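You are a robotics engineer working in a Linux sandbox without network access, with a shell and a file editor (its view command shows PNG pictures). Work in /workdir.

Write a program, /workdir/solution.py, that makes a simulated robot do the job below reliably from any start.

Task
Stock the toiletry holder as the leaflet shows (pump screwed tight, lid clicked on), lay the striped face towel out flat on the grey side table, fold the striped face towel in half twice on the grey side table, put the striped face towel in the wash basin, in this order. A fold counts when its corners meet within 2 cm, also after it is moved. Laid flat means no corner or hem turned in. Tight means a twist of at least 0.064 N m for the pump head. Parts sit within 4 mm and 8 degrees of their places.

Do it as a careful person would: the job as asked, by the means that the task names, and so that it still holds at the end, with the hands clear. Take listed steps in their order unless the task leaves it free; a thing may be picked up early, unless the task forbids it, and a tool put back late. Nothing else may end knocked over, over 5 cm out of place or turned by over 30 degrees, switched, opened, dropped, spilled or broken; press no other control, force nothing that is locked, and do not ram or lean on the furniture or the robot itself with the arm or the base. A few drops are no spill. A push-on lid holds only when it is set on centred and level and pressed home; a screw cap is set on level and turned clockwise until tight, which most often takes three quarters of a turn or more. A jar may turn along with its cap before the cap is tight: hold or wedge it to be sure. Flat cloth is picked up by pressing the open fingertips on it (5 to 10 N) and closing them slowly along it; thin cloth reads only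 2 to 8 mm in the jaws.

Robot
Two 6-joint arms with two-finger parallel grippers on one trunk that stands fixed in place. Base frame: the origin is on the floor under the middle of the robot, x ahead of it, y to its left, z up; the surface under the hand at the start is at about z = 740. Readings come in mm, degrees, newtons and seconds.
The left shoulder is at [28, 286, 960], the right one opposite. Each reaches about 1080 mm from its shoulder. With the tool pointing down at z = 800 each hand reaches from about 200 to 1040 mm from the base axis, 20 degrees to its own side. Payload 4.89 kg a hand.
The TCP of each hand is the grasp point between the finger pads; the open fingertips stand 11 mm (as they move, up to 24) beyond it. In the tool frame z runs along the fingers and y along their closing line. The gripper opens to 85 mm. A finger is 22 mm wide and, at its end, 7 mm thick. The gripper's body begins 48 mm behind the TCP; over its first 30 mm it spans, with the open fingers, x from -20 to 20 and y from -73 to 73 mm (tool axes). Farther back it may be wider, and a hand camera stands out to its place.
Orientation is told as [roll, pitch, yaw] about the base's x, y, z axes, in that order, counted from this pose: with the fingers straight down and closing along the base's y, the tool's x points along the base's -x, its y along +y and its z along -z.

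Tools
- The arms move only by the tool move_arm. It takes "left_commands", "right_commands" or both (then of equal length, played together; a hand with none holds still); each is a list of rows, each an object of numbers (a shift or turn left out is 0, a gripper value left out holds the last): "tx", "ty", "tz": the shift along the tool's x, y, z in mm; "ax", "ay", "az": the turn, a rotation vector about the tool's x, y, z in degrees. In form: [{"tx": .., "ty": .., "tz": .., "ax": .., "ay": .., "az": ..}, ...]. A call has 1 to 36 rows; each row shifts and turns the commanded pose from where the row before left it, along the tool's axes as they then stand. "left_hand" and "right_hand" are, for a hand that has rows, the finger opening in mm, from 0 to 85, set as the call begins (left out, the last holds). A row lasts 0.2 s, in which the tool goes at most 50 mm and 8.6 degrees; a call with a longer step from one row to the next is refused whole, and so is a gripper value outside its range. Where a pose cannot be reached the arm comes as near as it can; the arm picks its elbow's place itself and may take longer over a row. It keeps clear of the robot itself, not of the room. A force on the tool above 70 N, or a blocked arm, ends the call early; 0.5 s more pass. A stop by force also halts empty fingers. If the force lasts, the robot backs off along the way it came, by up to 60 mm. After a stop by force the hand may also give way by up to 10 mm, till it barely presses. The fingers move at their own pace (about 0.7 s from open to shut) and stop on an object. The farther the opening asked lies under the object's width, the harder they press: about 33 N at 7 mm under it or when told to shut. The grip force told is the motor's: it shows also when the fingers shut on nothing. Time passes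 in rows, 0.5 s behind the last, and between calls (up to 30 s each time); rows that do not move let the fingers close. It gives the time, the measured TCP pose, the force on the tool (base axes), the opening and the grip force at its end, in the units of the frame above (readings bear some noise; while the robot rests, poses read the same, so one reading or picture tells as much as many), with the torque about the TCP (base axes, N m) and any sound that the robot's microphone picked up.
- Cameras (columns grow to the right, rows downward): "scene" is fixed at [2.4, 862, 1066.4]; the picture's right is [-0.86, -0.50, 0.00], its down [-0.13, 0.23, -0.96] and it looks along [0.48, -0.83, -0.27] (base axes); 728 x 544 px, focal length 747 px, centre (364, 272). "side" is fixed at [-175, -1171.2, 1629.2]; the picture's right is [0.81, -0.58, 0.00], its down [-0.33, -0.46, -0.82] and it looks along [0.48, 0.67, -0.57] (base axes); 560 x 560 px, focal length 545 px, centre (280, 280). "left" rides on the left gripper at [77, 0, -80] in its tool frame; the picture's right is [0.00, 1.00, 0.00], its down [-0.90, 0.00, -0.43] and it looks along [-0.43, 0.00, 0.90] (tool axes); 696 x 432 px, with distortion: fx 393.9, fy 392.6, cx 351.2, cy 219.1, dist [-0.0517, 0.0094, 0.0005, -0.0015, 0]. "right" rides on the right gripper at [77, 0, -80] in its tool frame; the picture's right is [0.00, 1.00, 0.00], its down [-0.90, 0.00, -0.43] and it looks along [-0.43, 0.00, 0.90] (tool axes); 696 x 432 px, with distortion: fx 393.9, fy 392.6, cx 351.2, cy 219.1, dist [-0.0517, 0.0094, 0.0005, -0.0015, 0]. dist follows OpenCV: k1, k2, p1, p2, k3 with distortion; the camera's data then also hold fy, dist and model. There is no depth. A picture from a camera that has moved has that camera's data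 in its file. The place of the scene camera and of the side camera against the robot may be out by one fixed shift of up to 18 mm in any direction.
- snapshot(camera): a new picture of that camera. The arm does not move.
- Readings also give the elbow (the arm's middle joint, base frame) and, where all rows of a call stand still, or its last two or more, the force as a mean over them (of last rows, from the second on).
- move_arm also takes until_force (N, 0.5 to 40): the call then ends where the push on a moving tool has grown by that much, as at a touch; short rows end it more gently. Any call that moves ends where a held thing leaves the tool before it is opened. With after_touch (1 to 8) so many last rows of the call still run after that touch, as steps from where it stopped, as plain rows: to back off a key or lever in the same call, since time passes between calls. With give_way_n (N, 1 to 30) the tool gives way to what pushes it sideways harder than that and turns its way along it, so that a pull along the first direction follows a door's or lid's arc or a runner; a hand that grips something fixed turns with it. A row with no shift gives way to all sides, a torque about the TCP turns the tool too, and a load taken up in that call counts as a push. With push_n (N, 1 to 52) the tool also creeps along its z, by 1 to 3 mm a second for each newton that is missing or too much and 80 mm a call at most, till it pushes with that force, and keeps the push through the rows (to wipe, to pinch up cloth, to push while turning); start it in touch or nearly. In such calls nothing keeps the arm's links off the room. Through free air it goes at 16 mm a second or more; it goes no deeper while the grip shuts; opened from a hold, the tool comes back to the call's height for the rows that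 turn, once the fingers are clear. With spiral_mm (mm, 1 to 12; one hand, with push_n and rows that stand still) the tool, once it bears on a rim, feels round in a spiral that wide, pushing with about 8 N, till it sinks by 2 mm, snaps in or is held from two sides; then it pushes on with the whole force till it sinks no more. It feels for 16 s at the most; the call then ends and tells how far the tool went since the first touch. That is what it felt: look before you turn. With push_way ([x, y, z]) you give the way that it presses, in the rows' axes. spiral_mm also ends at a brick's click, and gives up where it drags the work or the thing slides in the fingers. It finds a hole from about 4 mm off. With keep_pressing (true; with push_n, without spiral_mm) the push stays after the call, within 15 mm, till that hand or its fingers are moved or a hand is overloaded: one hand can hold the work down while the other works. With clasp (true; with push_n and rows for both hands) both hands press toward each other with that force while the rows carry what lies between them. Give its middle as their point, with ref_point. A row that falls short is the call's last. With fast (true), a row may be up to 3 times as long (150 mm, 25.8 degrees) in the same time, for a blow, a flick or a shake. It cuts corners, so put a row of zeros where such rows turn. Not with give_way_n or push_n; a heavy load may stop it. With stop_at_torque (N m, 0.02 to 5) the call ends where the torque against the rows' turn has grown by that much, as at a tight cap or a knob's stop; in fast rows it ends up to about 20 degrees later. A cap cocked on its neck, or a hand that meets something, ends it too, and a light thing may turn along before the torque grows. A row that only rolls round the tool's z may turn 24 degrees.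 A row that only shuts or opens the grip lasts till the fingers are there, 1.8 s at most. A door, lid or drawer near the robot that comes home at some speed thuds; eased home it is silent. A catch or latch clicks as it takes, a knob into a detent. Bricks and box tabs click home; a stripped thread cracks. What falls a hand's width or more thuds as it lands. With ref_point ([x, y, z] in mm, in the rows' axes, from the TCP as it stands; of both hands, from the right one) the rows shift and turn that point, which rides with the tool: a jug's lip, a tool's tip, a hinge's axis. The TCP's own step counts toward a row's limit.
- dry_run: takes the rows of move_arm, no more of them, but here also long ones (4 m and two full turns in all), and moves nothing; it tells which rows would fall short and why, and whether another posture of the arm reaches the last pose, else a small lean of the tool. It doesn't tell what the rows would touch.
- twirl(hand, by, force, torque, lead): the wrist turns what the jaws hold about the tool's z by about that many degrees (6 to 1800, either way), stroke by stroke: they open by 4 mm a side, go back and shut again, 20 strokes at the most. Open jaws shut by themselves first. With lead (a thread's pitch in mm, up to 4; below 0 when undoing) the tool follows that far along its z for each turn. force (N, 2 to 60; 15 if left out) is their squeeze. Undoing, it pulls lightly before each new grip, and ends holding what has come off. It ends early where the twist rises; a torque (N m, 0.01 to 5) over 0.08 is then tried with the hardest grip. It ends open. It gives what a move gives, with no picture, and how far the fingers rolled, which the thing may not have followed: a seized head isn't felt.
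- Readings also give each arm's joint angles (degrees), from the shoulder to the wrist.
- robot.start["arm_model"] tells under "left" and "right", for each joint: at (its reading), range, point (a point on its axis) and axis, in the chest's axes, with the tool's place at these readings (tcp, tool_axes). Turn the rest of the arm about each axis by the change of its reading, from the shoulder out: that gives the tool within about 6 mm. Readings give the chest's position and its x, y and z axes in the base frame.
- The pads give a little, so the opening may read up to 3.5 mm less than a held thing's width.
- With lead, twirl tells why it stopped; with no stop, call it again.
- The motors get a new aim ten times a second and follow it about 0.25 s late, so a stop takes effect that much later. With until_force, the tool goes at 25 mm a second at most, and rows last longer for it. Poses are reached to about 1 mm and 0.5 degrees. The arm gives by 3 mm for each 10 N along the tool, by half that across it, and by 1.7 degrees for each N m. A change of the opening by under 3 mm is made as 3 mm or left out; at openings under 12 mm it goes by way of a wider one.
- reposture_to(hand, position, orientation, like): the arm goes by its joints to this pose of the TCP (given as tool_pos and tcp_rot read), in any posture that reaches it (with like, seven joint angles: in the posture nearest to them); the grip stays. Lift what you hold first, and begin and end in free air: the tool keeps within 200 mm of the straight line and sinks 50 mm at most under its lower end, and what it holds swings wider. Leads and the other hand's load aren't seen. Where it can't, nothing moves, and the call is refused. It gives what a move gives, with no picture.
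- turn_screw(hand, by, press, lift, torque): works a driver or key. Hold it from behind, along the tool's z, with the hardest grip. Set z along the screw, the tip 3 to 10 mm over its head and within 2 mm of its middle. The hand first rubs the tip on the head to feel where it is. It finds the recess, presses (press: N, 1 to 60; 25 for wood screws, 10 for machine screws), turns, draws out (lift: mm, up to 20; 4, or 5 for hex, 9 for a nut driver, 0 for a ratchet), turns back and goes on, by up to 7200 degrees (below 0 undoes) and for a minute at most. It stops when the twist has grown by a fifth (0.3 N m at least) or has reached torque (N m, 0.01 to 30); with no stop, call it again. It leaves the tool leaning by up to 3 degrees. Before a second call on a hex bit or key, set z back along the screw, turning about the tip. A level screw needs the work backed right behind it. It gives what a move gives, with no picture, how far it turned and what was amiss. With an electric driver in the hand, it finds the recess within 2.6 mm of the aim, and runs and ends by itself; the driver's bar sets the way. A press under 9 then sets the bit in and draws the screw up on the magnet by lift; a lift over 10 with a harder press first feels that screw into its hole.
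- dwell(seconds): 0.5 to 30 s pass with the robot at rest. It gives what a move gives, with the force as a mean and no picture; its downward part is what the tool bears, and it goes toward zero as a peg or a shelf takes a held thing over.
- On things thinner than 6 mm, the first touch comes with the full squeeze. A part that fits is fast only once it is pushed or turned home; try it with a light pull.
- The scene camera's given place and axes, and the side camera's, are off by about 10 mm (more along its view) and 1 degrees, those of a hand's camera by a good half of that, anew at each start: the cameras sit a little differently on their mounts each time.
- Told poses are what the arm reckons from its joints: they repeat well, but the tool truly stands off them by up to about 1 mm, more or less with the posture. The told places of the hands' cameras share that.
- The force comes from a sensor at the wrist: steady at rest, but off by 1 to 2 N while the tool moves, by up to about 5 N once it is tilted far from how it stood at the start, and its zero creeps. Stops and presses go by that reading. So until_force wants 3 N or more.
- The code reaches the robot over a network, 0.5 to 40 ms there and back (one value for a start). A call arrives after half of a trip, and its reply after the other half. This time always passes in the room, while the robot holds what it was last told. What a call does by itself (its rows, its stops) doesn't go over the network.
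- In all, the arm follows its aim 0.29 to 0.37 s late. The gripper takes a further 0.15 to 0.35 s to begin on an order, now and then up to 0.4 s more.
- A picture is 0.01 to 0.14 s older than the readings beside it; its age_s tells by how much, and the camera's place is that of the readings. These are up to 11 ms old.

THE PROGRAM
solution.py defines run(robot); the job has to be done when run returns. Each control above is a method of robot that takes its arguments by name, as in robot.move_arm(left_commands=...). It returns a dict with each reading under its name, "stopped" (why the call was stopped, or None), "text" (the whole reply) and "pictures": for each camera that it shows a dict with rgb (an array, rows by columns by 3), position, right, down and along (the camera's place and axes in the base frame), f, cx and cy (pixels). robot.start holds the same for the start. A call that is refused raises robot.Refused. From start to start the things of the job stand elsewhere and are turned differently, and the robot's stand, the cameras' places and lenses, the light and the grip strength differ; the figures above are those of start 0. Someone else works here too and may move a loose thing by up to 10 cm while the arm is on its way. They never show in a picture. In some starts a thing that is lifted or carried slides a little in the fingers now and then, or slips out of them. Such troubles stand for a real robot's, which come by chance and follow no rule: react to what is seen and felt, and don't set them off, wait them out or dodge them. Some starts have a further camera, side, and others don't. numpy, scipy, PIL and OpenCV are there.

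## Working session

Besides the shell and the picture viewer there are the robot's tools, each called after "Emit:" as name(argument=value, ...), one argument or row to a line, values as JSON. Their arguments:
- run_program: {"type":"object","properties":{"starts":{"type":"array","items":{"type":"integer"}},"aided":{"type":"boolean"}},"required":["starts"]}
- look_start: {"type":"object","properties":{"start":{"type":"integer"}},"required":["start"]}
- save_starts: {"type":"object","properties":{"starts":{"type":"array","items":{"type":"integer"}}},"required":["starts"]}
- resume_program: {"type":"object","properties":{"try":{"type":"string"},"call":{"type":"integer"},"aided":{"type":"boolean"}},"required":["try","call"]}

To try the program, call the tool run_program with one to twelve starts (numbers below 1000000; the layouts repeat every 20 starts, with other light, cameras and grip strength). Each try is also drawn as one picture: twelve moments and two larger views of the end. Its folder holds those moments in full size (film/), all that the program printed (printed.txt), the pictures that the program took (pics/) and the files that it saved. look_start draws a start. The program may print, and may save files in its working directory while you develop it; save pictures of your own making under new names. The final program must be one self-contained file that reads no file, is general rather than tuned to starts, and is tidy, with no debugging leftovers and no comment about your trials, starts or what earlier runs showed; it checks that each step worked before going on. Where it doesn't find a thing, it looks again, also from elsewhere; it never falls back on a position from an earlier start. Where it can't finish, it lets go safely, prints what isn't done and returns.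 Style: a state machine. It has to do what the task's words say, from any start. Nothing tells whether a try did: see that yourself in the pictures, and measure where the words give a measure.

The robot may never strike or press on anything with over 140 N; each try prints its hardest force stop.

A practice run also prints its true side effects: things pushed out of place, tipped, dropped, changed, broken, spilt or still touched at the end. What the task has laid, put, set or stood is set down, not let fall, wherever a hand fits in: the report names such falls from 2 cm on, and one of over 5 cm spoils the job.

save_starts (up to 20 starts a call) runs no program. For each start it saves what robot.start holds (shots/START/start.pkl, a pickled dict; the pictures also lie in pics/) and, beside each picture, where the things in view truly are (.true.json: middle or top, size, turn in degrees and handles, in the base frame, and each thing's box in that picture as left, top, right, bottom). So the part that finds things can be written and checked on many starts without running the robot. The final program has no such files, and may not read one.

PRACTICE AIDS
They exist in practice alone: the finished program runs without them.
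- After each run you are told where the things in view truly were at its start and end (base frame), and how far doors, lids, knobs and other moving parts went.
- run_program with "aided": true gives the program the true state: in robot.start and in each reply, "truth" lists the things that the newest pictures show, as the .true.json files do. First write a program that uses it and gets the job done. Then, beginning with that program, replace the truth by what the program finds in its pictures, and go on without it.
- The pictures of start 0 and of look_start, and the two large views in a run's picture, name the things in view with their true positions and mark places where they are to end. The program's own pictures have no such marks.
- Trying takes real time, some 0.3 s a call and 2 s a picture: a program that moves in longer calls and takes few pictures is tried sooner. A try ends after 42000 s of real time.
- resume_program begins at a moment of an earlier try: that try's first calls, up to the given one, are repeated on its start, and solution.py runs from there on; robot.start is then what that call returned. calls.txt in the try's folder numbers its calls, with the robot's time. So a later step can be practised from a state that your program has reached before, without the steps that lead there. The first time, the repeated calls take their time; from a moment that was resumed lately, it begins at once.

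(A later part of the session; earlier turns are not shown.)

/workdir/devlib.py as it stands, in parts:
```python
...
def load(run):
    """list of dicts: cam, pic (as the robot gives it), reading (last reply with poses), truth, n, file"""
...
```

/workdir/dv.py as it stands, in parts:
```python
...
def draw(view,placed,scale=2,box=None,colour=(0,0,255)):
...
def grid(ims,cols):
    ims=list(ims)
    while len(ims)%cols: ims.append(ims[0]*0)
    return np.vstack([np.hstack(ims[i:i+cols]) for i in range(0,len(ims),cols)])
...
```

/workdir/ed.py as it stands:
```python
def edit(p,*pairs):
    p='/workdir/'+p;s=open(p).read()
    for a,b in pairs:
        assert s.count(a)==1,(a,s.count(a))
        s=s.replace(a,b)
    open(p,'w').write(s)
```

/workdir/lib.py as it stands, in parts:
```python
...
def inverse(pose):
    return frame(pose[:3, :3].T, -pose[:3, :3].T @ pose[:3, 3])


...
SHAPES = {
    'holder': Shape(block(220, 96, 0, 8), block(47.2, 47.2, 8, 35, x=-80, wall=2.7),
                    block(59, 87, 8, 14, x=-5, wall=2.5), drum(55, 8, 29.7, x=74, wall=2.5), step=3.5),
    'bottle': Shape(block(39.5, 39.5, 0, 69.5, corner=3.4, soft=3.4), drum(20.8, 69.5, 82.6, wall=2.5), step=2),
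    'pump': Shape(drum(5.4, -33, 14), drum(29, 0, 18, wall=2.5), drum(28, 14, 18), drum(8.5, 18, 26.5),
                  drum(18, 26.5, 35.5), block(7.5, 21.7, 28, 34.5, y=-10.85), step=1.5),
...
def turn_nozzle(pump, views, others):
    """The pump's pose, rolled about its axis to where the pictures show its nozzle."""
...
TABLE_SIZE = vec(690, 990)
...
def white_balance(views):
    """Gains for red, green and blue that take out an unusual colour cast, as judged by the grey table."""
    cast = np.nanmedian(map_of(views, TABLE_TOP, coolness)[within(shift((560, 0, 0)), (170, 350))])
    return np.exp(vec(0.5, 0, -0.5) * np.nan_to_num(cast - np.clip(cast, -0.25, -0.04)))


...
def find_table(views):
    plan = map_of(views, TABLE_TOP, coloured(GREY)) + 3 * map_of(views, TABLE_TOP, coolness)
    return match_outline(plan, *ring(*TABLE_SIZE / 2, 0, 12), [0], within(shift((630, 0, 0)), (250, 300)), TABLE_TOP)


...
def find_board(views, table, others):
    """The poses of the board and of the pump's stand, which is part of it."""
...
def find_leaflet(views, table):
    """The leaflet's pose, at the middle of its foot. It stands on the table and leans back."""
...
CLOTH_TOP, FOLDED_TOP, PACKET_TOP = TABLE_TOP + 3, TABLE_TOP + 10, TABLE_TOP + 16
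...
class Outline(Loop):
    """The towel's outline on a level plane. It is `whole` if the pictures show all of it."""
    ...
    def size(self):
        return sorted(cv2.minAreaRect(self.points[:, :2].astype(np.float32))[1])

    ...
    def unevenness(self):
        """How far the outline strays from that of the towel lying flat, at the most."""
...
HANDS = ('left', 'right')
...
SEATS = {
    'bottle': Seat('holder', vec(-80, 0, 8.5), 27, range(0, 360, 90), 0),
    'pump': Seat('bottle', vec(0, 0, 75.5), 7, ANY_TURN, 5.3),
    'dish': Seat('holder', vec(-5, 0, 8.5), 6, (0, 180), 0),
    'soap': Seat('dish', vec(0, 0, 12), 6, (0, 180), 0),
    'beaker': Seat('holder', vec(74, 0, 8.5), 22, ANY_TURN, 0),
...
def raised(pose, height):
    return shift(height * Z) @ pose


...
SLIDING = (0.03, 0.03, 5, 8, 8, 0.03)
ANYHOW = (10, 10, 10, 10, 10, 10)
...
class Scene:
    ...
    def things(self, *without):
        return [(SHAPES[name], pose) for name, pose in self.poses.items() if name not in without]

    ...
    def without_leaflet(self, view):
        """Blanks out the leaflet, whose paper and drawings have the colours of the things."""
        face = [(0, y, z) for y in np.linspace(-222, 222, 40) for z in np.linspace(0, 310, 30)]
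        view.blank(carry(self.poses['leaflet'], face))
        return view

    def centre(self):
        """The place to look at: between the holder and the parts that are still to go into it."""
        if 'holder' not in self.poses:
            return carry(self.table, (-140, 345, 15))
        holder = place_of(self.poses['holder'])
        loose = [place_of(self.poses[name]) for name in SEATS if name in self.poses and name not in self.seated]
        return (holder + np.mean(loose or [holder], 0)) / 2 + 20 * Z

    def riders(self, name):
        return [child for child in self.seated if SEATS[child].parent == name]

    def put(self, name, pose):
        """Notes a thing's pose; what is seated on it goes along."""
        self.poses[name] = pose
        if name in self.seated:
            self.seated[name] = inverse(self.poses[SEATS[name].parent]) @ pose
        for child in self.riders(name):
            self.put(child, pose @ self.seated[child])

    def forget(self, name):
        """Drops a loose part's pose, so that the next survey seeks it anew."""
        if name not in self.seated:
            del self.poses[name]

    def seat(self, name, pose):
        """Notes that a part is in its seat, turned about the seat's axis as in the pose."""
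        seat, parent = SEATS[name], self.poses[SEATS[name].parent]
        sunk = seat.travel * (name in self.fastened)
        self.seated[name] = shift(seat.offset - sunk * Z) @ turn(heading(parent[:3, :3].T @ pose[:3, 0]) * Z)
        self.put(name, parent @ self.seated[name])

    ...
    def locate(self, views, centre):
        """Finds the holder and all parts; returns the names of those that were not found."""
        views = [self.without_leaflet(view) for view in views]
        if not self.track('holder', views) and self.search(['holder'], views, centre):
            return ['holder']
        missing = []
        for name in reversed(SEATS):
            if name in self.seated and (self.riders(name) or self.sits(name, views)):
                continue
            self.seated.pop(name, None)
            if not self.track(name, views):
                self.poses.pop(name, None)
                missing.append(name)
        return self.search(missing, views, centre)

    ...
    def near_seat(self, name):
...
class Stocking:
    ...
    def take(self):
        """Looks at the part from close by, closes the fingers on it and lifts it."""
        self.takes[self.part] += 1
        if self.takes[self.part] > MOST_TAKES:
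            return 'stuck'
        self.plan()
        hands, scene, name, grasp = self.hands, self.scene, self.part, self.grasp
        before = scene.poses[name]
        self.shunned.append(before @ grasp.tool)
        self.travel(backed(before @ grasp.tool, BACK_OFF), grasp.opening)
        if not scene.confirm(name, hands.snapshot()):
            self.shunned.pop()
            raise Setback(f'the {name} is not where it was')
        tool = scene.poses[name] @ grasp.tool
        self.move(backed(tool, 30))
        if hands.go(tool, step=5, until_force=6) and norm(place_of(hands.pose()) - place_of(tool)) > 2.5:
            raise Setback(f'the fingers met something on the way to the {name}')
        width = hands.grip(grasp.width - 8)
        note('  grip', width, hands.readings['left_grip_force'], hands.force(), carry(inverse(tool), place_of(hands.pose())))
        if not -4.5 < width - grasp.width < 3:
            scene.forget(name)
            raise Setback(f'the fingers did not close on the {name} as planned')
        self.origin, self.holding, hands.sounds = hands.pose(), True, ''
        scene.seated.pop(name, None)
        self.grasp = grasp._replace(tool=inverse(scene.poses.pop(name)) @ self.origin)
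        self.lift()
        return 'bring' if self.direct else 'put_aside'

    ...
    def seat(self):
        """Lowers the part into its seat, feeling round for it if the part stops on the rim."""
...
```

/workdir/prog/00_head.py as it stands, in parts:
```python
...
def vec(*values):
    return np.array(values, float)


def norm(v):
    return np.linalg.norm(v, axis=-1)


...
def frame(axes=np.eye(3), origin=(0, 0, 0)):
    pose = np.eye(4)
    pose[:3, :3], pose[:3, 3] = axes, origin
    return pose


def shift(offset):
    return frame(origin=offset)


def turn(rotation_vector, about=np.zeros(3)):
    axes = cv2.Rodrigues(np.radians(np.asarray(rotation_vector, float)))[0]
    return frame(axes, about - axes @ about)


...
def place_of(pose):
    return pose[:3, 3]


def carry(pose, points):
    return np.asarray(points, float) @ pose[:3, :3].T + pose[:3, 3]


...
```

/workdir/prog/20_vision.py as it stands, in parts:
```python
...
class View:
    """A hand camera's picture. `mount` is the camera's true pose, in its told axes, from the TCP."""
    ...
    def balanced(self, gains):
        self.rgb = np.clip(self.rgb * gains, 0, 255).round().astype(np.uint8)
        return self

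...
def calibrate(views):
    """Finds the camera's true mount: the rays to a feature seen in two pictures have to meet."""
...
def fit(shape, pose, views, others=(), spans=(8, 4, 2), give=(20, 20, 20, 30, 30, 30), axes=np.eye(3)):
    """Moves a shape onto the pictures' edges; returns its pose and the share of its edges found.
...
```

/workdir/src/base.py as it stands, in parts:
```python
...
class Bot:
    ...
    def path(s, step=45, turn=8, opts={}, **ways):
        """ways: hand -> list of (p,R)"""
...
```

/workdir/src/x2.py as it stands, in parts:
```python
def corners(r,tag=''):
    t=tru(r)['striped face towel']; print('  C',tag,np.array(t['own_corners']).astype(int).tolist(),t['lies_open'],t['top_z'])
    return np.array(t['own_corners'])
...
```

```bash
cd /workdir && export OMP_NUM_THREADS=1 OPENBLAS_NUM_THREADS=1 && cat > bare.py <<'EOF'
"""Views from a run without a log."""
from dv import *
def bare(run, cam='left'):
    P=f'/workdir/runs/{run}/pics/';ax=lambda j:np.transpose([j[k] for k in('right','down','along')])
    A0=ax(json.load(open(P+f'000_{cam}.json')));out={}
    for f in sorted(glob.glob(P+f'*_{cam}.json')):
        n=int(f.split('/')[-1].split('_')[0]);j=json.load(open(f));R=Rotation.from_matrix(ax(j)@A0.T@np.diag([-1.,1,-1])).as_matrix()
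        j['rgb']=cv2.imread(f[:-4]+'png')[:,:,::-1].copy()
        if n: out[n]=(j,frame(R,j['position']-R@vec(77,0,-80)))
    return out
EOF
python3 - <<'EOF'
from bare import *
B=bare('041_start143')
for n,(j,t) in B.items():
    if n<262: print(n,place_of(t).round(),end=' | ')
EOF
```

```text
5 [ 543.  -16. 1124.] | 7 [ 545.  -20. 1124.] | 9 [ 543.  -23. 1123.] | 12 [ 580.  300. 1149.] | 14 [ 526.  262. 1030.] | 16 [ 449.  280. 1019.] | 19 [698. 281. 970.] | 21 [ 526.  298. 1031.] | 24 [496. 388. 868.] | 31 [670. 284. 865.] | 40 [ 566.  254. 1040.] | 42 [ 707.  236. 1004.] | 44 [ 488.  237. 1031.] | 47 [ 567.  218. 1042.] | 50 [509. 354. 820.] | 58 [658. 281. 909.] | 68 [ 561.  214. 1040.] | 70 [ 483.  232. 1029.] | 73 [ 701.  231. 1001.] | 75 [ 560.  251. 1040.] | 77 [675. 285. 908.] | 114 [ 560.  250. 1040.] | 116 [ 701.  231. 1001.] | 118 [ 483.  233. 1029.] | 120 [ 561.  214. 1040.] | 123 [674. 285. 908.] | 136 [ 561.  250. 1039.] | 138 [ 702.  232. 1001.] | 140 [ 482.  232. 1030.] | 143 [ 562.  215. 1040.] | 145 [515. 214. 823.] | 152 [660. 211. 798.] | 159 [ 550.  257. 1039.] | 162 [ 692.  240. 1002.] | 164 [ 473.  240. 1029.] | 166 [ 551.  223. 1039.] | 168 [357. 151. 826.] | 175 [661. 210. 816.] | 183 [ 572.  286. 1039.] | 185 [ 714.  267. 1002.] | 187 [ 494.  268. 1029.] | 189 [ 573.  250. 1040.] | 191 [625. 373. 866.] | 198 [657. 131. 858.] | 206 [ 505.  228. 1040.] | 208 [ 428.  246. 1030.] | 210 [678. 245. 980.] | 212 [ 505.  264. 1040.] | 215 [359. 286. 825.] | 221 [657. 132. 865.] | 229 [ 655.  224. 1040.] | 231 [ 742.  205. 1025.] | 233 [ 577.  206. 1029.] | 235 [ 655.  188. 1039.] | 237 [661. 131. 893.] | 246 [ 655.  223. 1037.] | 248 [ 743.  205. 1023.] | 250 [ 578.  206. 1027.] | 252 [ 655.  188. 1037.] | 254 [ 655.  188. 1037.] | 257 [ 577.  205. 1027.]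 | 259 [ 743.  205. 1023.] | 261 [ 655.  223. 1037.] | 
```

```bash
cd /workdir && export OMP_NUM_THREADS=1 OPENBLAS_NUM_THREADS=1 && cat > t77.py <<'EOF'
from bare import *
B=bare('041_start143')
mk=lambda ns,m=None,g=1.0:[View(*B[n],85,m).balanced(g) for n in ns]
V=mk([5,7,9,12,14,16,19,21]);g=white_balance(V);V=[v.balanced(g) for v in V];m=calibrate(V)
for v in V:v.mount=m
sc=Scene();sc.table,_=find_table(V);sc.poses['leaflet']=find_leaflet(V,sc.table)
print(sc.locate(V[3:],sc.centre()));sc.board,sc.poses['stand']=find_board(V[3:],sc.table,sc.things())
m=calibrate(V+mk([40,42,44,47],m,g))
def show():
    for k in ['holder',*SEATS]:
        if k in sc.poses and (k in('holder','beaker','lid','bottle')): print('     ',k,carry(sc.poses[k],SHAPES[k].middle).round(1),sc.poses[k][:2,2].round(3),k in sc.seated)
show()
steps=[('bottle',[40,42,44,47]),('pump',[68,70,73,75]),('!pump',[114,116,118,120]),(None,[136,138,140,143]),('dish',[159,162,164,166]),('soap',[183,185,187,189]),('beaker',[206,208,210,212]),('lid',[229,231,233,235]),('!lid',[246,248,250,252])]
turns={'bottle':-1.5,'dish':180,'soap':180,'beaker':0,'lid':0,'pump':0}
for name,ns in steps:
    print('==',name,ns);W=mk(ns,m,g)
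    if name:
        if name[0]=='!': name=name[1:];sc.fastened.add(name)
        p=sc.poses[SEATS[name].parent]@turn(turns[name]*Z)
        sc.seat(name,p)
        if name=='pump': sc.put('pump',turn_nozzle(sc.poses['pump'],W,sc.things('pump')))
    if name=='lid': pickle.dump((vars(sc),m,g),open(f'/tmp/s143_{ns[0]}.pkl','wb'))
    print(sc.locate(W,sc.centre()));show()
EOF
python3 t77.py 2>&1 | awk '/== beaker/{p=1} p||/holder/||/==/'
```

```text
  find holder 0.58
      holder [657.9 204.7 760.8] [ 0.07 -0.  ] False
== bottle [40, 42, 44, 47]
  track holder 0.56 0.97 [0.  0.1 0. ]
      holder [658.  204.9 760.8] [ 0.07 -0.  ] False
== pump [68, 70, 73, 75]
  track holder 0.57 0.97 [ 0.2  0.1 -0. ]
      holder [658.1 205.  760.8] [ 0.07 -0.  ] False
== !pump [114, 116, 118, 120]
  track holder 0.54 0.97 [ 1.   0.7 -0.1]
      holder [659.1 205.6 760.8] [ 0.07 -0.  ] False
== None [136, 138, 140, 143]
  track holder 0.55 0.97 [-3.   0.1  0.2]
      holder [656.2 205.7 761. ] [ 0.07 -0.  ] False
== dish [159, 162, 164, 166]
  track holder 0.45 0.95 [-0.2 -0.1  0. ]
      holder [656.  205.6 761. ] [ 0.07 -0.  ] False
== soap [183, 185, 187, 189]
  track holder 0.48 0.94 [ 0.3  0.  -0. ]
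      holder [656.3 205.7 761. ] [ 0.07 -0.  ] False
== beaker [206, 208, 210, 212]
  track holder 0.4 0.91 [-0.7 -0.1  0. ]
  track lid 0.68 0.99 [-0.   0.1  0.2]
  sits beaker 0.64 0.67 1.4 0.89
  sits soap 0.62 0.63 0.7 0.89
  sits pump 0.38 0.39 0.5 0.99
[]
      holder [655.6 205.6 761. ] [ 0.07 -0.  ] False
      bottle [666.9 285.6 792.8] [ 0.07 -0.  ] True
      beaker [651.9 131.9 787.2] [ 0.07 -0.  ] True
      lid [356.5 286.2 760.5] [0.01 0.01] False
== lid [229, 231, 233, 235]
  track holder 0.47 0.93 [ 0.9 -0.5 -0.1]
  sits lid 0.62 0.68 0.9 0.98
  sits soap 0.67 0.69 0.4 0.97
  sits pump 0.34 0.35 0.4 0.99
[]
      holder [656.5 205.1 760.9] [ 0.07 -0.  ] False
      bottle [667.8 285.  792.7] [ 0.07 -0.  ] True
      beaker [652.8 131.4 787.1] [ 0.07 -0.  ] True
      lid [656.8 131.8 830. ] [ 0.07 -0.  ] True
== !lid [246, 248, 250, 252]
  track holder 0.46 0.93 [-0.5  0.2  0. ]
  sits lid 0.68 0.7 0.5 0.97
  sits soap 0.69 0.74 0.3 0.9
  sits pump 0.32 0.34 0.7 0.99
[]
      holder [656.  205.2 760.9] [ 0.07 -0.  ] False
      bottle [665.1 285.4 792.9] [ 0.07 -0.  ] True
      beaker [654.4 131.5 787. ] [ 0.07 -0.  ] True
      lid [657.8 131.7 828.9] [ 0.07 -0.  ] True
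```

```bash
cd /workdir && export OMP_NUM_THREADS=1 OPENBLAS_NUM_THREADS=1 && cat > t78.py <<'EOF'
from bare import *
B=bare('041_start143')
d,m,g=pickle.load(open('/tmp/s143_229.pkl','rb'))
sc=Scene();vars(sc).update(d)
W=[sc.without_leaflet(View(*B[n],85,m).balanced(g)) for n in (229,231,233,235)]
h0=sc.poses['holder'];rng=np.random.default_rng(0);S=SHAPES['holder'];print(place_of(h0))
for k in range(14):
    h=shift(rng.normal(0,1,3)*(1,1,.3))@h0@turn(rng.normal(0,1,3)*(.2,.3,.5));sc.put('holder',h);o=sc.things('holder')
    r=[fit(S,h,W,o,(4,2,2),ANYHOW),fit(S,h,W,o,(12,6,3,2),ANYHOW),fit(S,h,W,o,(6,3,2),SLIDING,h[:3,:3])]
    print(' | '.join(f'{(place_of(p)-place_of(h0)).round(1)} {p[0,2]:.3f} {s:.2f}' for p,s in r))
sc.put('holder',h0)
cv2.imwrite('v/m.png',grid([draw(v,sc.things('leaflet'),3,(place_of(h0)+30*Z,330)) for v in W],2))
EOF
python3 t78.py
```

```text
[654.34 205.63 743.55]
[ 0.9 -0.4 -1.5] 0.075 0.49 | [ 0.9 -0.4 -1.5] 0.073 0.49 | [ 0.9 -0.6  0.1] 0.073 0.46
[ 0.9 -0.4 -1.2] 0.067 0.48 | [ 0.9 -0.4 -1.1] 0.067 0.48 | [ 0.8 -0.4 -0.2] 0.078 0.46
[ 0.9 -0.4 -1.3] 0.071 0.51 | [ 0.9 -0.4 -1.3] 0.071 0.51 | [ 0.8 -0.5 -0.6] 0.076 0.49
[ 0.9 -0.4 -1.4] 0.073 0.48 | [ 0.9 -0.4 -1.4] 0.072 0.48 | [ 0.9 -0.4 -0.1] 0.069 0.46
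[ 0.9 -0.4 -1.4] 0.074 0.49 | [ 0.9 -0.4 -1.4] 0.071 0.49 | [ 0.8 -0.5 -0.2] 0.077 0.47
[ 0.9 -0.4 -1.3] 0.071 0.50 | [ 0.9 -0.4 -1.3] 0.071 0.51 | [ 0.8 -0.5 -0.2] 0.072 0.49
[ 0.8 -0.4 -1.3] 0.073 0.50 | [ 0.9 -0.4 -1.3] 0.072 0.50 | [ 0.8 -0.6  0.1] 0.069 0.47
[ 0.9 -0.4 -1.3] 0.071 0.48 | [ 0.9 -0.4 -1.4] 0.072 0.49 | [ 0.9 -0.4  0.1] 0.074 0.46
[ 0.9 -0.3 -1.2] 0.068 0.48 | [ 0.9 -0.4 -1.1] 0.066 0.48 | [ 0.8 -0.4  0.2] 0.078 0.46
[ 0.8 -0.4 -1.4] 0.073 0.50 | [ 0.9 -0.4 -1.3] 0.071 0.50 | [ 0.8 -0.5 -0. ] 0.072 0.47
[ 0.9 -0.3 -1.5] 0.076 0.49 | [ 0.9 -0.4 -1.4] 0.071 0.49 | [ 0.9 -0.5  0.4] 0.075 0.45
[ 0.9 -0.3 -1.2] 0.069 0.48 | [ 0.9 -0.4 -1.1] 0.066 0.48 | [ 0.8 -0.4  0.2] 0.081 0.45
[ 0.9 -0.4 -1.4] 0.071 0.50 | [ 0.9 -0.4 -1.5] 0.074 0.50 | [ 0.9 -0.6  0.5] 0.078 0.45
[ 0.9 -0.3 -1.3] 0.071 0.49 | [ 0.9 -0.3 -1.3] 0.070 0.49 | [ 0.9 -0.4 -0. ] 0.076 0.47
```

View /workdir/v/m.png

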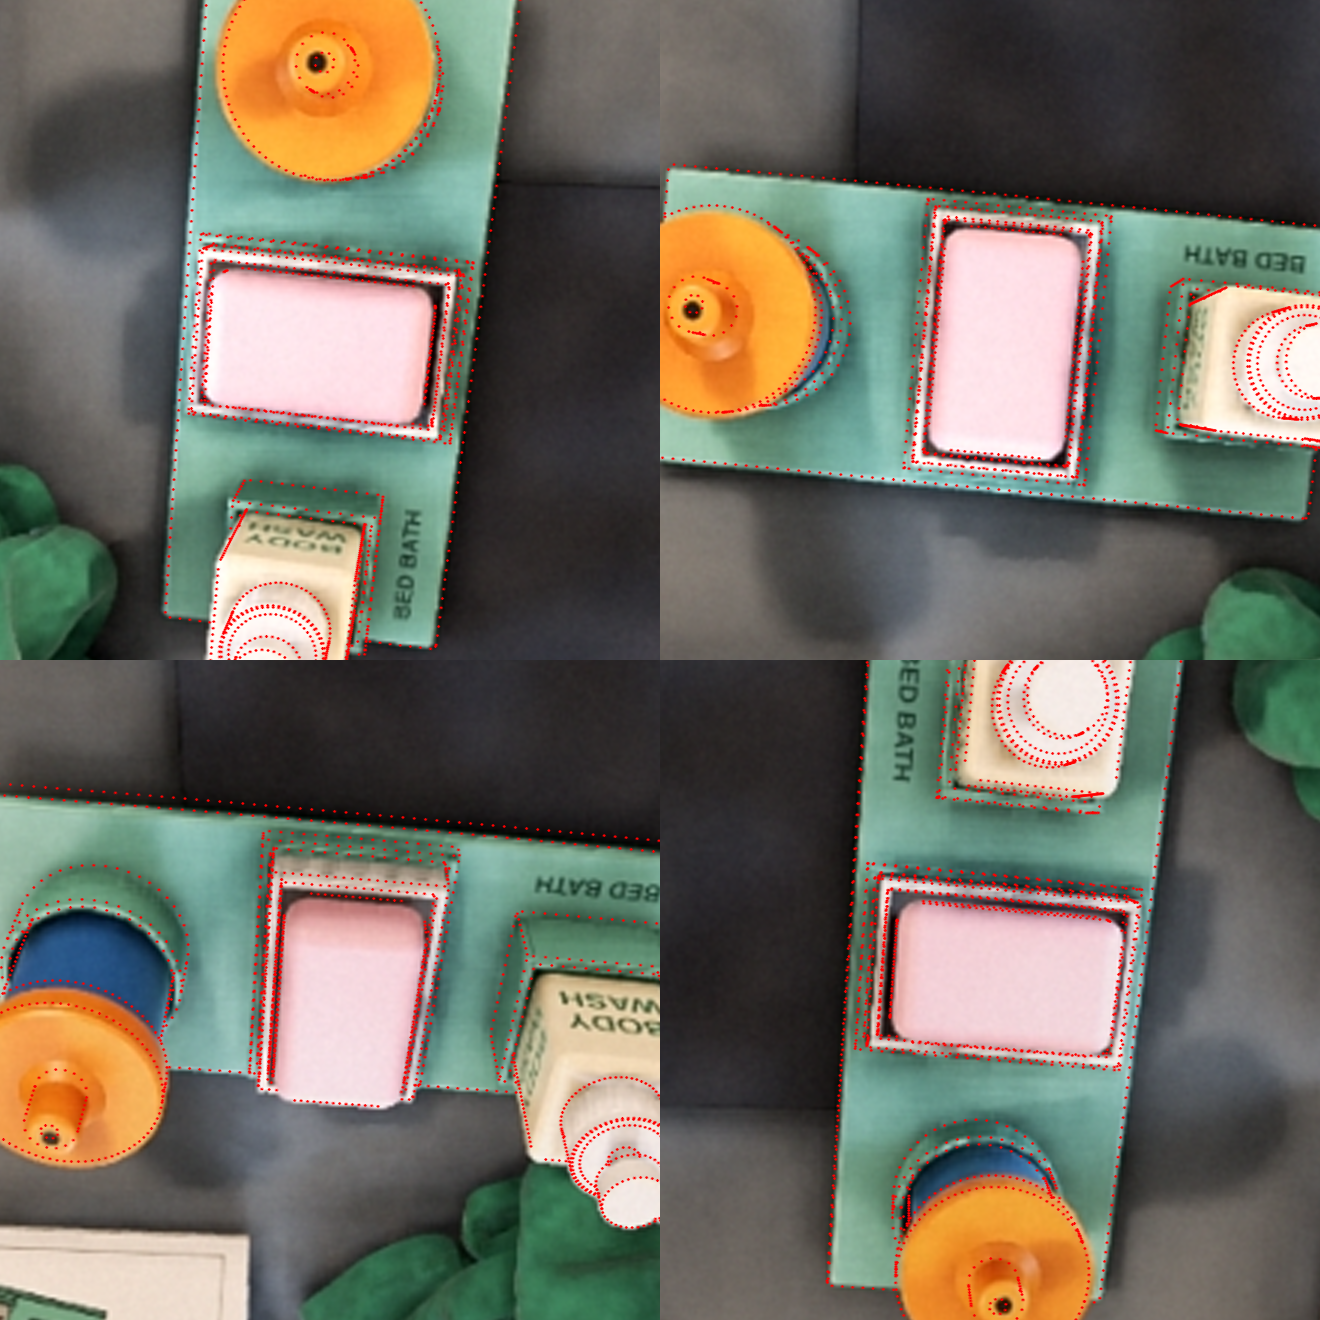

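```bash
cd /workdir && export OMP_NUM_THREADS=1 OPENBLAS_NUM_THREADS=1 && cat > t79.py <<'EOF'
from bare import *
B=bare('041_start143')
for ns in ((229,231,233,235),(246,248,250,252),(254,257,259,261)):
    print([ (carry(B[n][1],vec(77,0,-80)+370*vec(-.29,0,.957))-20*Z).round(1) for n in ns])
d,m,g=pickle.load(open('/tmp/s143_229.pkl','rb'))
import copy
for dz in (0,-1.5,-2.5,-3.5):
  for tilt in (0,1.5,-1.5):
    sc=Scene();vars(sc).update(copy.deepcopy(d));sc.fastened.add('lid');sc.seat('lid',sc.poses['lid'])
    W=[sc.without_leaflet(View(*B[n],85,m).balanced(g)) for n in (246,248,250,252)]
    sc.put('holder',raised(sc.poses['holder'],dz)@turn(tilt*X));print('--',dz,tilt)
    sc.locate(W,sc.centre());print(list(sc.seated))
EOF
python3 t79.py | grep -v "sits soap\|sits pump"
```

```text
[array([654.1, 204.7, 744.4]), array([653.2, 204.4, 744.3]), array([655.6, 207.1, 744.3]), array([654.7, 205.6, 743.9])]
[array([655.1, 205. , 742.1]), array([655.9, 204.7, 741.1]), array([654.6, 206.7, 742.3]), array([655.4, 206.6, 742. ])]
[array([655.6, 206.7, 741.9]), array([655.2, 203.1, 742. ]), array([653.5, 206.4, 742.4]), array([655.2, 203.2, 742.2])]
-- 0 0
  track holder 0.46 0.92 [ 0.4 -0.4 -0.1]
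  sits lid 0.68 0.7 0.5 0.97
['bottle', 'pump', 'dish', 'soap', 'beaker', 'lid']
-- 0 1.5
  track holder 0.45 0.91 [ 0.5 -0.4 -0.1]
  sits lid 0.63 0.7 2.3 0.98
['bottle', 'pump', 'dish', 'soap', 'beaker', 'lid']
-- 0 -1.5
  track holder 0.46 0.92 [ 0.5 -0.4 -0.1]
  sits lid 0.66 0.7 2.1 0.98
['bottle', 'pump', 'dish', 'soap', 'beaker', 'lid']
-- -1.5 0
  track holder 0.49 0.92 [ 0.4 -0.3 -0. ]
  sits lid 0.53 0.7 0.4 0.98
['bottle', 'pump', 'dish', 'soap', 'beaker', 'lid']
-- -1.5 1.5
  track holder 0.48 0.91 [ 0.6 -0.4 -0. ]
  sits lid 0.51 0.7 2.2 0.98
  track lid 0.7 0.98 [1.8 0.3 1.7]
  sits beaker 0.46 0.21 1.9 0.65
  misfit lid [-0.1  1.2  0.7] 2.2
['bottle', 'pump', 'dish', 'soap', 'beaker', 'lid']
-- -1.5 -1.5
  track holder 0.48 0.91 [ 0.3 -0.3 -0. ]
  sits lid 0.53 0.7 1.8 0.98
  track lid 0.7 0.98 [-1.6  0.5  2.1]
  sits beaker 0.38 0.35 1.1 0.67
  misfit lid [ 0.3 -1.   1. ] 1.0
['bottle', 'pump', 'dish', 'soap', 'beaker', 'lid']
-- -2.5 0
  track holder 0.48 0.91 [ 0.4 -0.3 -0. ]
  sits lid 0.45 0.7 0.2 0.98
  track lid 0.7 0.98 [0.1 0.4 2.9]
  sits beaker 0.35 0.57 1.4 0.65
  track beaker 0.57 0.59 [-1.7  2.5 -4.2]
  misfit beaker [-2.7 -0.2 -4.3] 2.4
  misfit lid [0.4 3.9 6.1] 3.2
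['bottle', 'pump', 'dish', 'soap', 'lid']
-- -2.5 1.5
  track holder 0.46 0.9 [ 0.6 -0.4 -0. ]
  sits lid 0.43 0.7 2.1 0.98
  track lid 0.7 0.98 [1.7 0.3 2.7]
  sits beaker 0.44 0.45 1.9 0.63
  misfit lid [0.2 1.2 1.7] 2.2
['bottle', 'pump', 'dish', 'soap', 'beaker', 'lid']
-- -2.5 -1.5
  track holder 0.48 0.91 [ 0.2 -0.3 -0. ]
  sits lid 0.44 0.7 1.8 0.98
  track lid 0.7 0.98 [-1.6  0.5  3.1]
  sits beaker 0.36 0.4 1.2 0.67
  misfit lid [ 0.4 -1.1  1.9] 1.0
['bottle', 'pump', 'dish', 'soap', 'beaker', 'lid']
-- -3.5 0
  track holder 0.45 0.91 [ 0.4 -0.3 -0. ]
  sits lid 0.39 0.7 0.2 0.97
  track lid 0.7 0.98 [0.1 0.4 3.9]
  sits beaker 0.38 0.43 1.3 0.64
  misfit lid [0.2 0.2 2.8] 0.8
['bottle', 'pump', 'dish', 'soap', 'beaker', 'lid']
-- -3.5 1.5
  track holder 0.48 0.91 [ 0.5 -0.3  1.7]
  sits lid 0.49 0.7 1.0 0.98
  track lid 0.7 0.98 [0.7 0.4 2.1]
  sits beaker 0.41 0.51 1.7 0.64
  misfit lid [0.2 0.5 1.2] 1.4
['bottle', 'pump', 'dish', 'soap', 'beaker', 'lid']
-- -3.5 -1.5
  track holder 0.47 0.9 [ 0.2 -0.3 -0. ]
  sits lid 0.39 0.7 1.9 0.98
  track lid 0.7 0.98 [-1.5  0.5  4.1]
  sits beaker 0.41 0.43 0.9 0.66
  misfit lid [-0.1 -1.4  2.9] 1.0
['bottle', 'pump', 'dish', 'soap', 'beaker', 'lid']
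```

```bash
cd /workdir && export OMP_NUM_THREADS=1 OPENBLAS_NUM_THREADS=1 && python3 - <<'EOF'
from ed import edit
edit('prog/55_scene.py',
('''    def forget(self, name):
        """Drops a loose part's pose, so that the next survey seeks it anew."""
        if name not in self.seated:
            del self.poses[name]
''','''    def take_out(self, name):
        """Drops a part's pose and returns it. Neither the part nor what is on it counts as seated then."""
        for part in (name, *self.riders(name)):
            self.seated.pop(part, None)
        return self.poses.pop(name, None)

    def forget(self, name):
        """Drops a loose part's pose, so that the next survey seeks it anew."""
        if name not in self.seated:
            self.take_out(name)
'''),
('''                self.poses.pop(name, None)
                missing.append(name)
''','''                self.forget(name)
                missing.append(name)
            elif SEATS[name].parent in self.seated and self.near_seat(name):
                self.seat(name, self.poses[name])
'''),
('''        """Finds the holder and all parts; returns the names of those that were not found."""
''','''        """Finds the holder and all parts; returns the names of those that were not found.

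        A seated part is largely hidden by the part that sits on it, and is judged by that one.
        """
'''))
edit('prog/60_stock.py',
('''        scene.seated.pop(name, None)
        self.grasp = grasp._replace(tool=inverse(scene.poses.pop(name)) @ self.origin)
''','''        self.grasp = grasp._replace(tool=inverse(scene.take_out(name)) @ self.origin)
'''))
EOF
cat prog/*.py > lib.py; python3 t79.py | grep "^\['" | sort | uniq -c
cat > t80.py <<'EOF'
import sys,glob,cv2,numpy as np
run=sys.argv[1];F=sorted(glob.glob(f'/workdir/runs/{run}/pics/*.png'),key=lambda f:int(f.split('/')[-1].split('_')[0]))
num=lambda f:int(f.split('/')[-1].split('_')[0])
if sys.argv[2].startswith('last'): F=F[-int(sys.argv[2][4:]):]
else: F=[f for f in F if any(int(a.split('-')[0])<=num(f)<=int(a.split('-')[-1]) for a in sys.argv[2:])]
ims=[]
for f in F:
    im=cv2.imread(f);cv2.putText(im,f.split('/')[-1][:-4],(5,28),0,.9,(255,255,0),2);ims.append(im)
c,s=(2,1) if len(ims)<=4 else (3,.7) if len(ims)<=12 else (4,.55) if len(ims)<=20 else (6,.37)
while len(ims)%c: ims.append(ims[0]*0)
cv2.imwrite('v/m.png',cv2.resize(np.vstack([np.hstack(ims[i:i+c]) for i in range(0,len(ims),c)]),None,fx=s,fy=s,interpolation=cv2.INTER_AREA))
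EOF
python3 t80.py 041_start142 last20
```

```text
     12 ['bottle', 'pump', 'dish', 'soap', 'beaker', 'lid']
```

View /workdir/v/m.png

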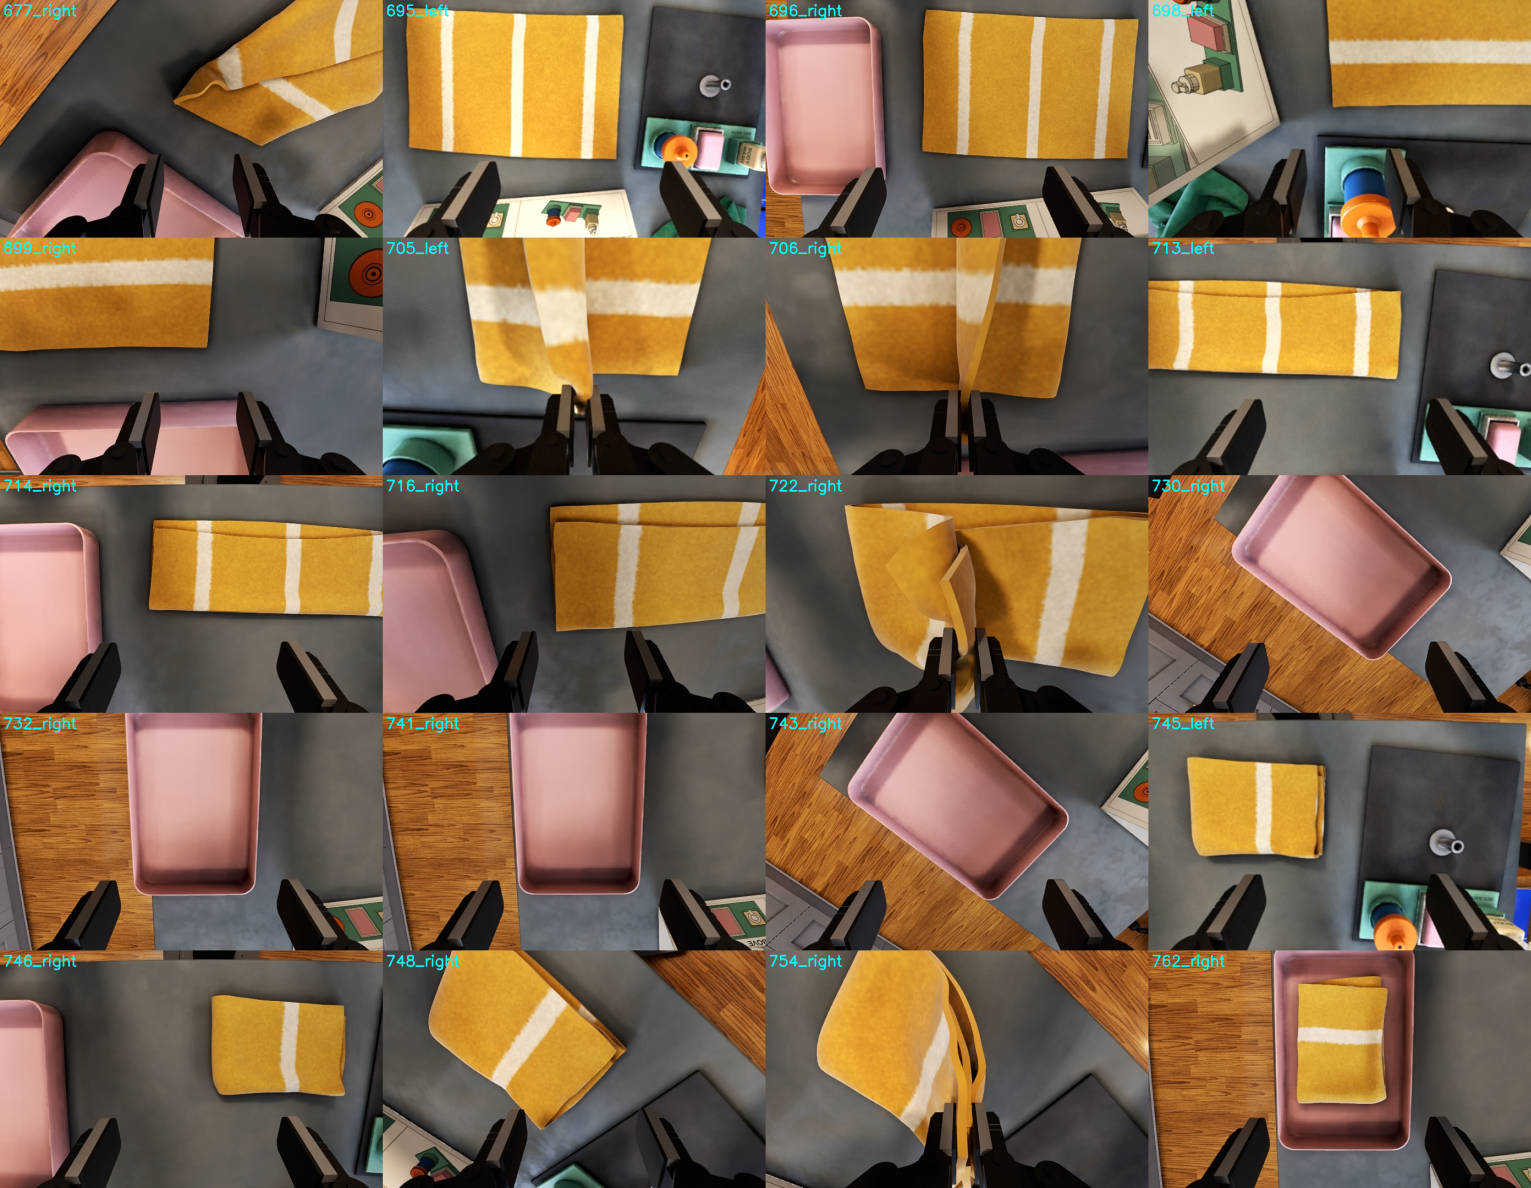

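```bash
cd /workdir && export OMP_NUM_THREADS=1 OPENBLAS_NUM_THREADS=1 && cat > t81.py <<'EOF'
import sys,glob,cv2,numpy as np
num=lambda f:int(f.split('/')[-1].split('_')[0])
rows=[]
for run in sys.argv[1:]:
    F=sorted(glob.glob(f'/workdir/runs/{run}/pics/*.png'),key=num)
    ims=[]
    for k in (-15,-14,-13,-12,-10,-5,-3,-1):
        f=F[k];im=cv2.imread(f);cv2.putText(im,run[-3:]+' '+f.split('/')[-1][:-4],(5,28),0,.9,(255,255,0),2);ims.append(im)
    rows+=[np.hstack(ims[:4]),np.hstack(ims[4:])]
cv2.imwrite('v/m.png',cv2.resize(np.vstack(rows),None,fx=.58,fy=.58,interpolation=cv2.INTER_AREA))
EOF
python3 t81.py 041_start132 041_start134 041_start139
```

```text
(no output)
```

View /workdir/v/m.png

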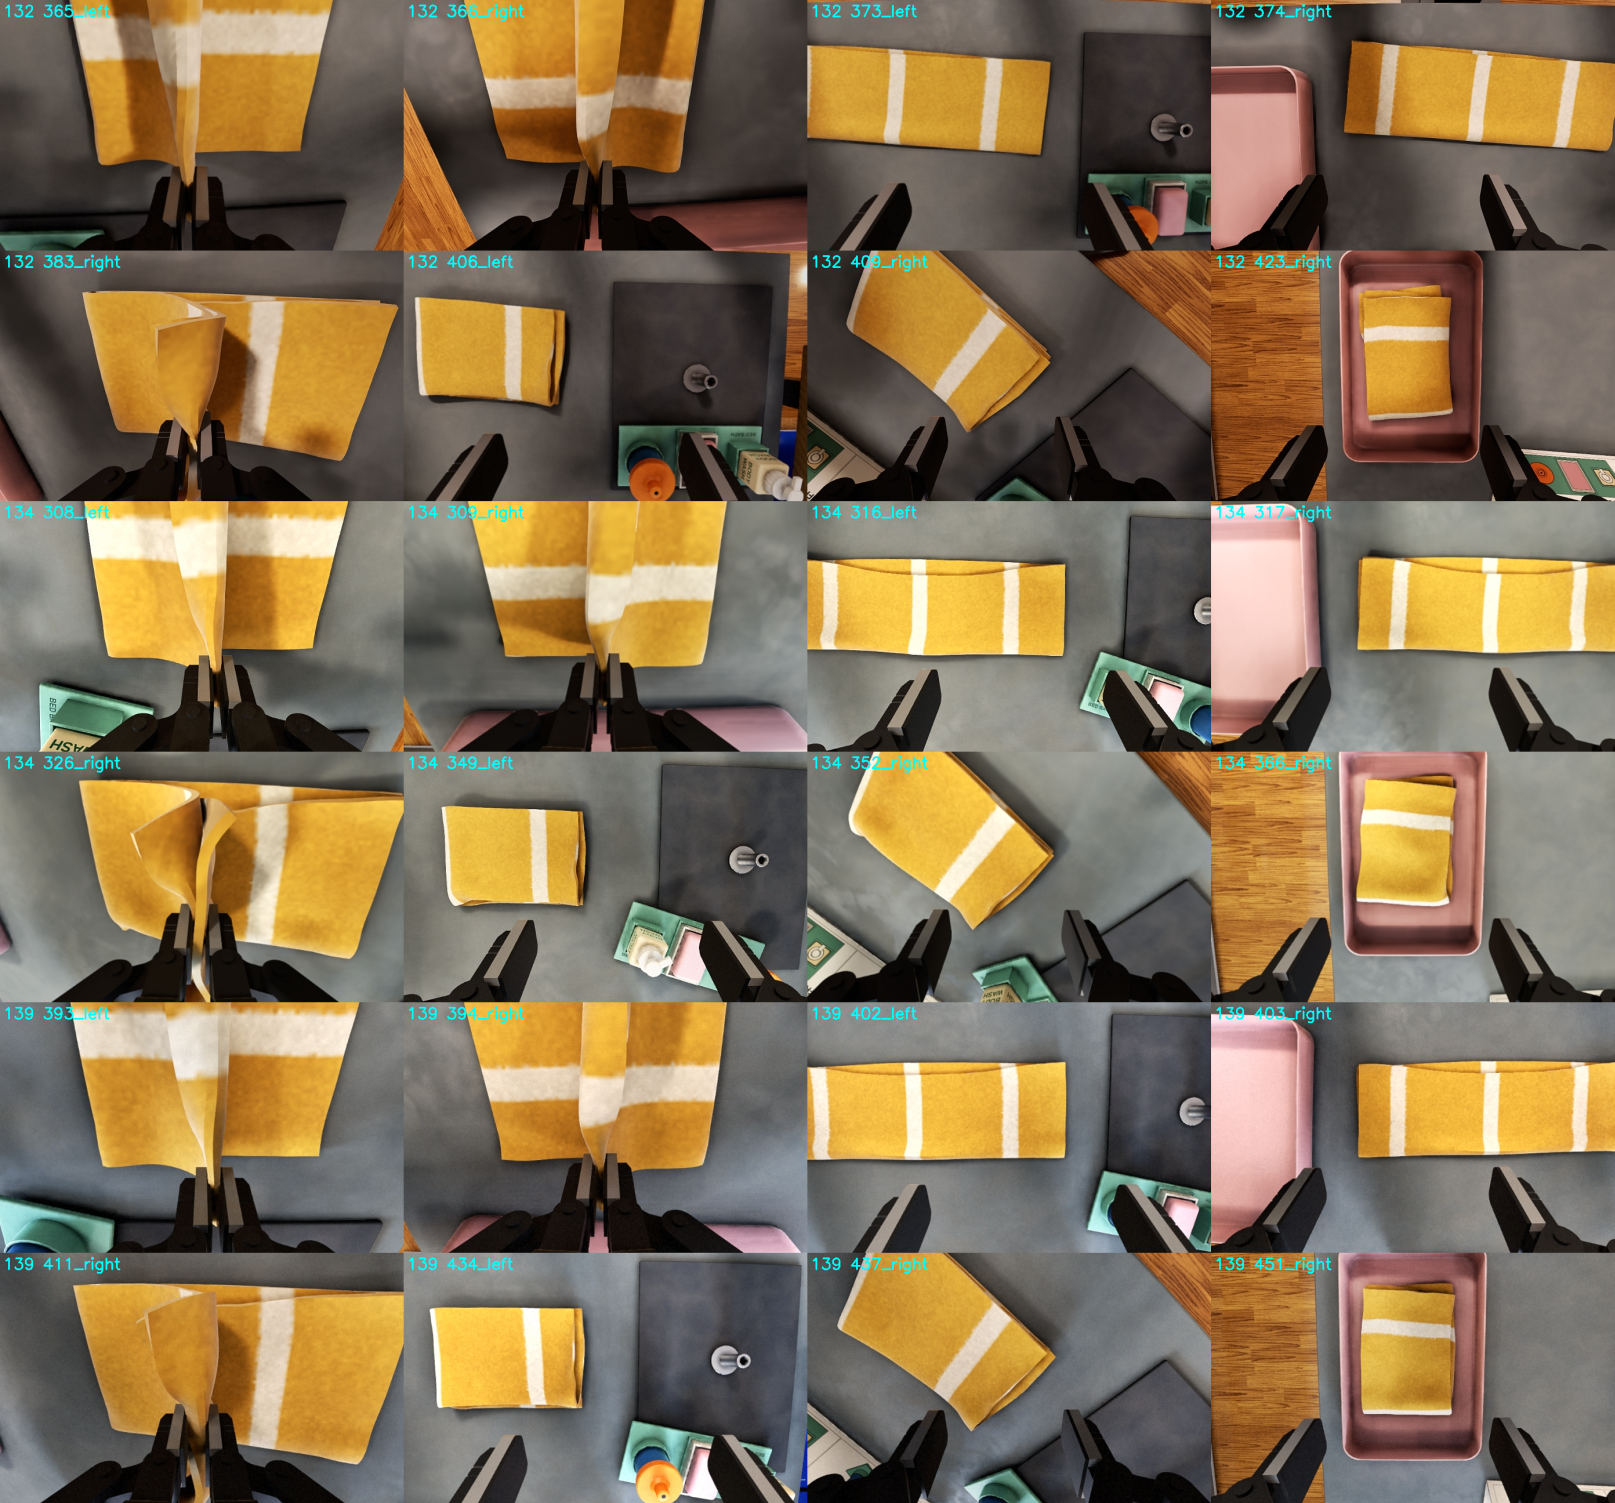

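```bash
cd /workdir && export OMP_NUM_THREADS=1 OPENBLAS_NUM_THREADS=1 && cat > t82.py <<'EOF'
from bare import *
import sys,os
def setup(run):
    f=f'/tmp/cal_{run}.pkl';B={h:bare(run,h) for h in HANDS}
    if not os.path.exists(f):
        cal={}
        for h,c in (('left',12),('right',10)):
            V=[View(*B[h][n],85) for n in B[h] if B[h][n][1][2,3]>940][:c];g=white_balance(V[:8 if h=='left' else 6]);V=[v.balanced(g) for v in V];m=calibrate(V);cal[h]=(m,g)
            if h=='left':
                for v in V:v.mount=m
                cal['table']=find_table(V[:8])[0];cal['leaflet']=find_leaflet(V[:8],cal['table'])
        pickle.dump(cal,open(f,'wb'))
    cal=pickle.load(open(f,'rb'));sc=Scene();sc.table=cal['table'];sc.poses['leaflet']=cal['leaflet']
    seq=sorted((n,h) for h in HANDS for n in B[h])
    def view(k,w=85):
        n,h=seq[k];return sc.without_leaflet(View(*B[h][n],w,cal[h][0]).balanced(cal[h][1]))
    mid=sc.table[:2,3]
    def outline(ks,level,w=85): return Outline([view(k,w) for k in ks],(mid-TABLE_SIZE/2+8,mid+TABLE_SIZE/2-8),level)
    return view,outline
if __name__=='__main__':
  for run in sys.argv[1:]:
    view,outline=setup(run)
    F=outline((-19,-18),CLOTH_TOP);c=F.corners();s=f'{run[-3:]} flat L {norm(c[0]-c[3]):.0f} R {norm(c[1]-c[2]):.0f} near {norm(c[0]-c[1]):.0f} far {norm(c[2]-c[3]):.0f} un {F.unevenness():.0f}'
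    F=outline((-13,-12),FOLDED_TOP);c=F.corners();s+=f' | fold1 L {norm(c[0]-c[3]):.1f} R {norm(c[1]-c[2]):.1f} near {norm(c[0]-c[1]):.0f} far {norm(c[2]-c[3]):.0f} {np.round(F.size())}'
    F=outline((-5,-4),PACKET_TOP);c=F.corners();s+=f' | fold2 L {norm(c[0]-c[3]):.0f} R {norm(c[1]-c[2]):.0f} near {norm(c[0]-c[1]):.0f} far {norm(c[2]-c[3]):.0f} {np.round(F.size())}'
    print(s,flush=True)
EOF
(python3 t82.py 041_start13{2,3,4,5,6,7} > /tmp/a.txt 2>&1 & python3 t82.py 041_start13{8,9} 041_start14{0,1,2} > /tmp/b.txt 2>&1; wait); cat /tmp/a.txt /tmp/b.txt
```

```text
132 flat L 281 R 274 near 406 far 417 un 9 | fold1 L 136.3 R 139.6 near 415 far 419 [140. 422.] | fold2 L 138 R 141 near 196 far 187 [141. 200.]
133 flat L 279 R 276 near 412 far 414 un 8 | fold1 L 133.6 R 138.9 near 414 far 419 [141. 421.] | fold2 L 137 R 147 near 196 far 183 [145. 198.]
134 flat L 280 R 274 near 414 far 416 un 9 | fold1 L 136.1 R 140.8 near 412 far 420 [142. 420.] | fold2 L 137 R 148 near 190 far 182 [146. 195.]
135 flat L 279 R 276 near 414 far 417 un 7 | fold1 L 134.2 R 146.8 near 410 far 422 [143. 421.] | fold2 L 136 R 149 near 191 far 180 [147. 195.]
136 flat L 280 R 274 near 412 far 417 un 9 | fold1 L 136.4 R 140.0 near 415 far 420 [141. 420.] | fold2 L 139 R 146 near 192 far 186 [145. 194.]
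137 flat L 281 R 275 near 413 far 418 un 9 | fold1 L 137.6 R 144.2 near 414 far 422 [143. 422.] | fold2 L 138 R 146 near 192 far 186 [145. 195.]
138 flat L 279 R 277 near 415 far 416 un 8 | fold1 L 136.3 R 142.2 near 417 far 421 [141. 421.] | fold2 L 139 R 143 near 190 far 183 [144. 197.]
139 flat L 280 R 276 near 415 far 414 un 8 | fold1 L 136.0 R 141.1 near 412 far 419 [140. 418.] | fold2 L 136 R 143 near 193 far 182 [142. 197.]
140 flat L 279 R 279 near 409 far 415 un 6 | fold1 L 134.5 R 139.4 near 412 far 421 [143. 420.] | fold2 L 138 R 155 near 193 far 185 [152. 192.]
141 flat L 280 R 276 near 411 far 414 un 7 | fold1 L 136.5 R 141.7 near 411 far 418 [142. 418.] | fold2 L 137 R 149 near 193 far 186 [147. 194.]
142 flat L 281 R 276 near 413 far 417 un 8 | fold1 L 135.4 R 138.9 near 411 far 420 [143. 419.] | fold2 L 140 R 156 near 207 far 193 [153. 207.]
```

```bash
cd /workdir && python3 t80.py 041_start142 705 706 716 722
```

```text
(no output)
```

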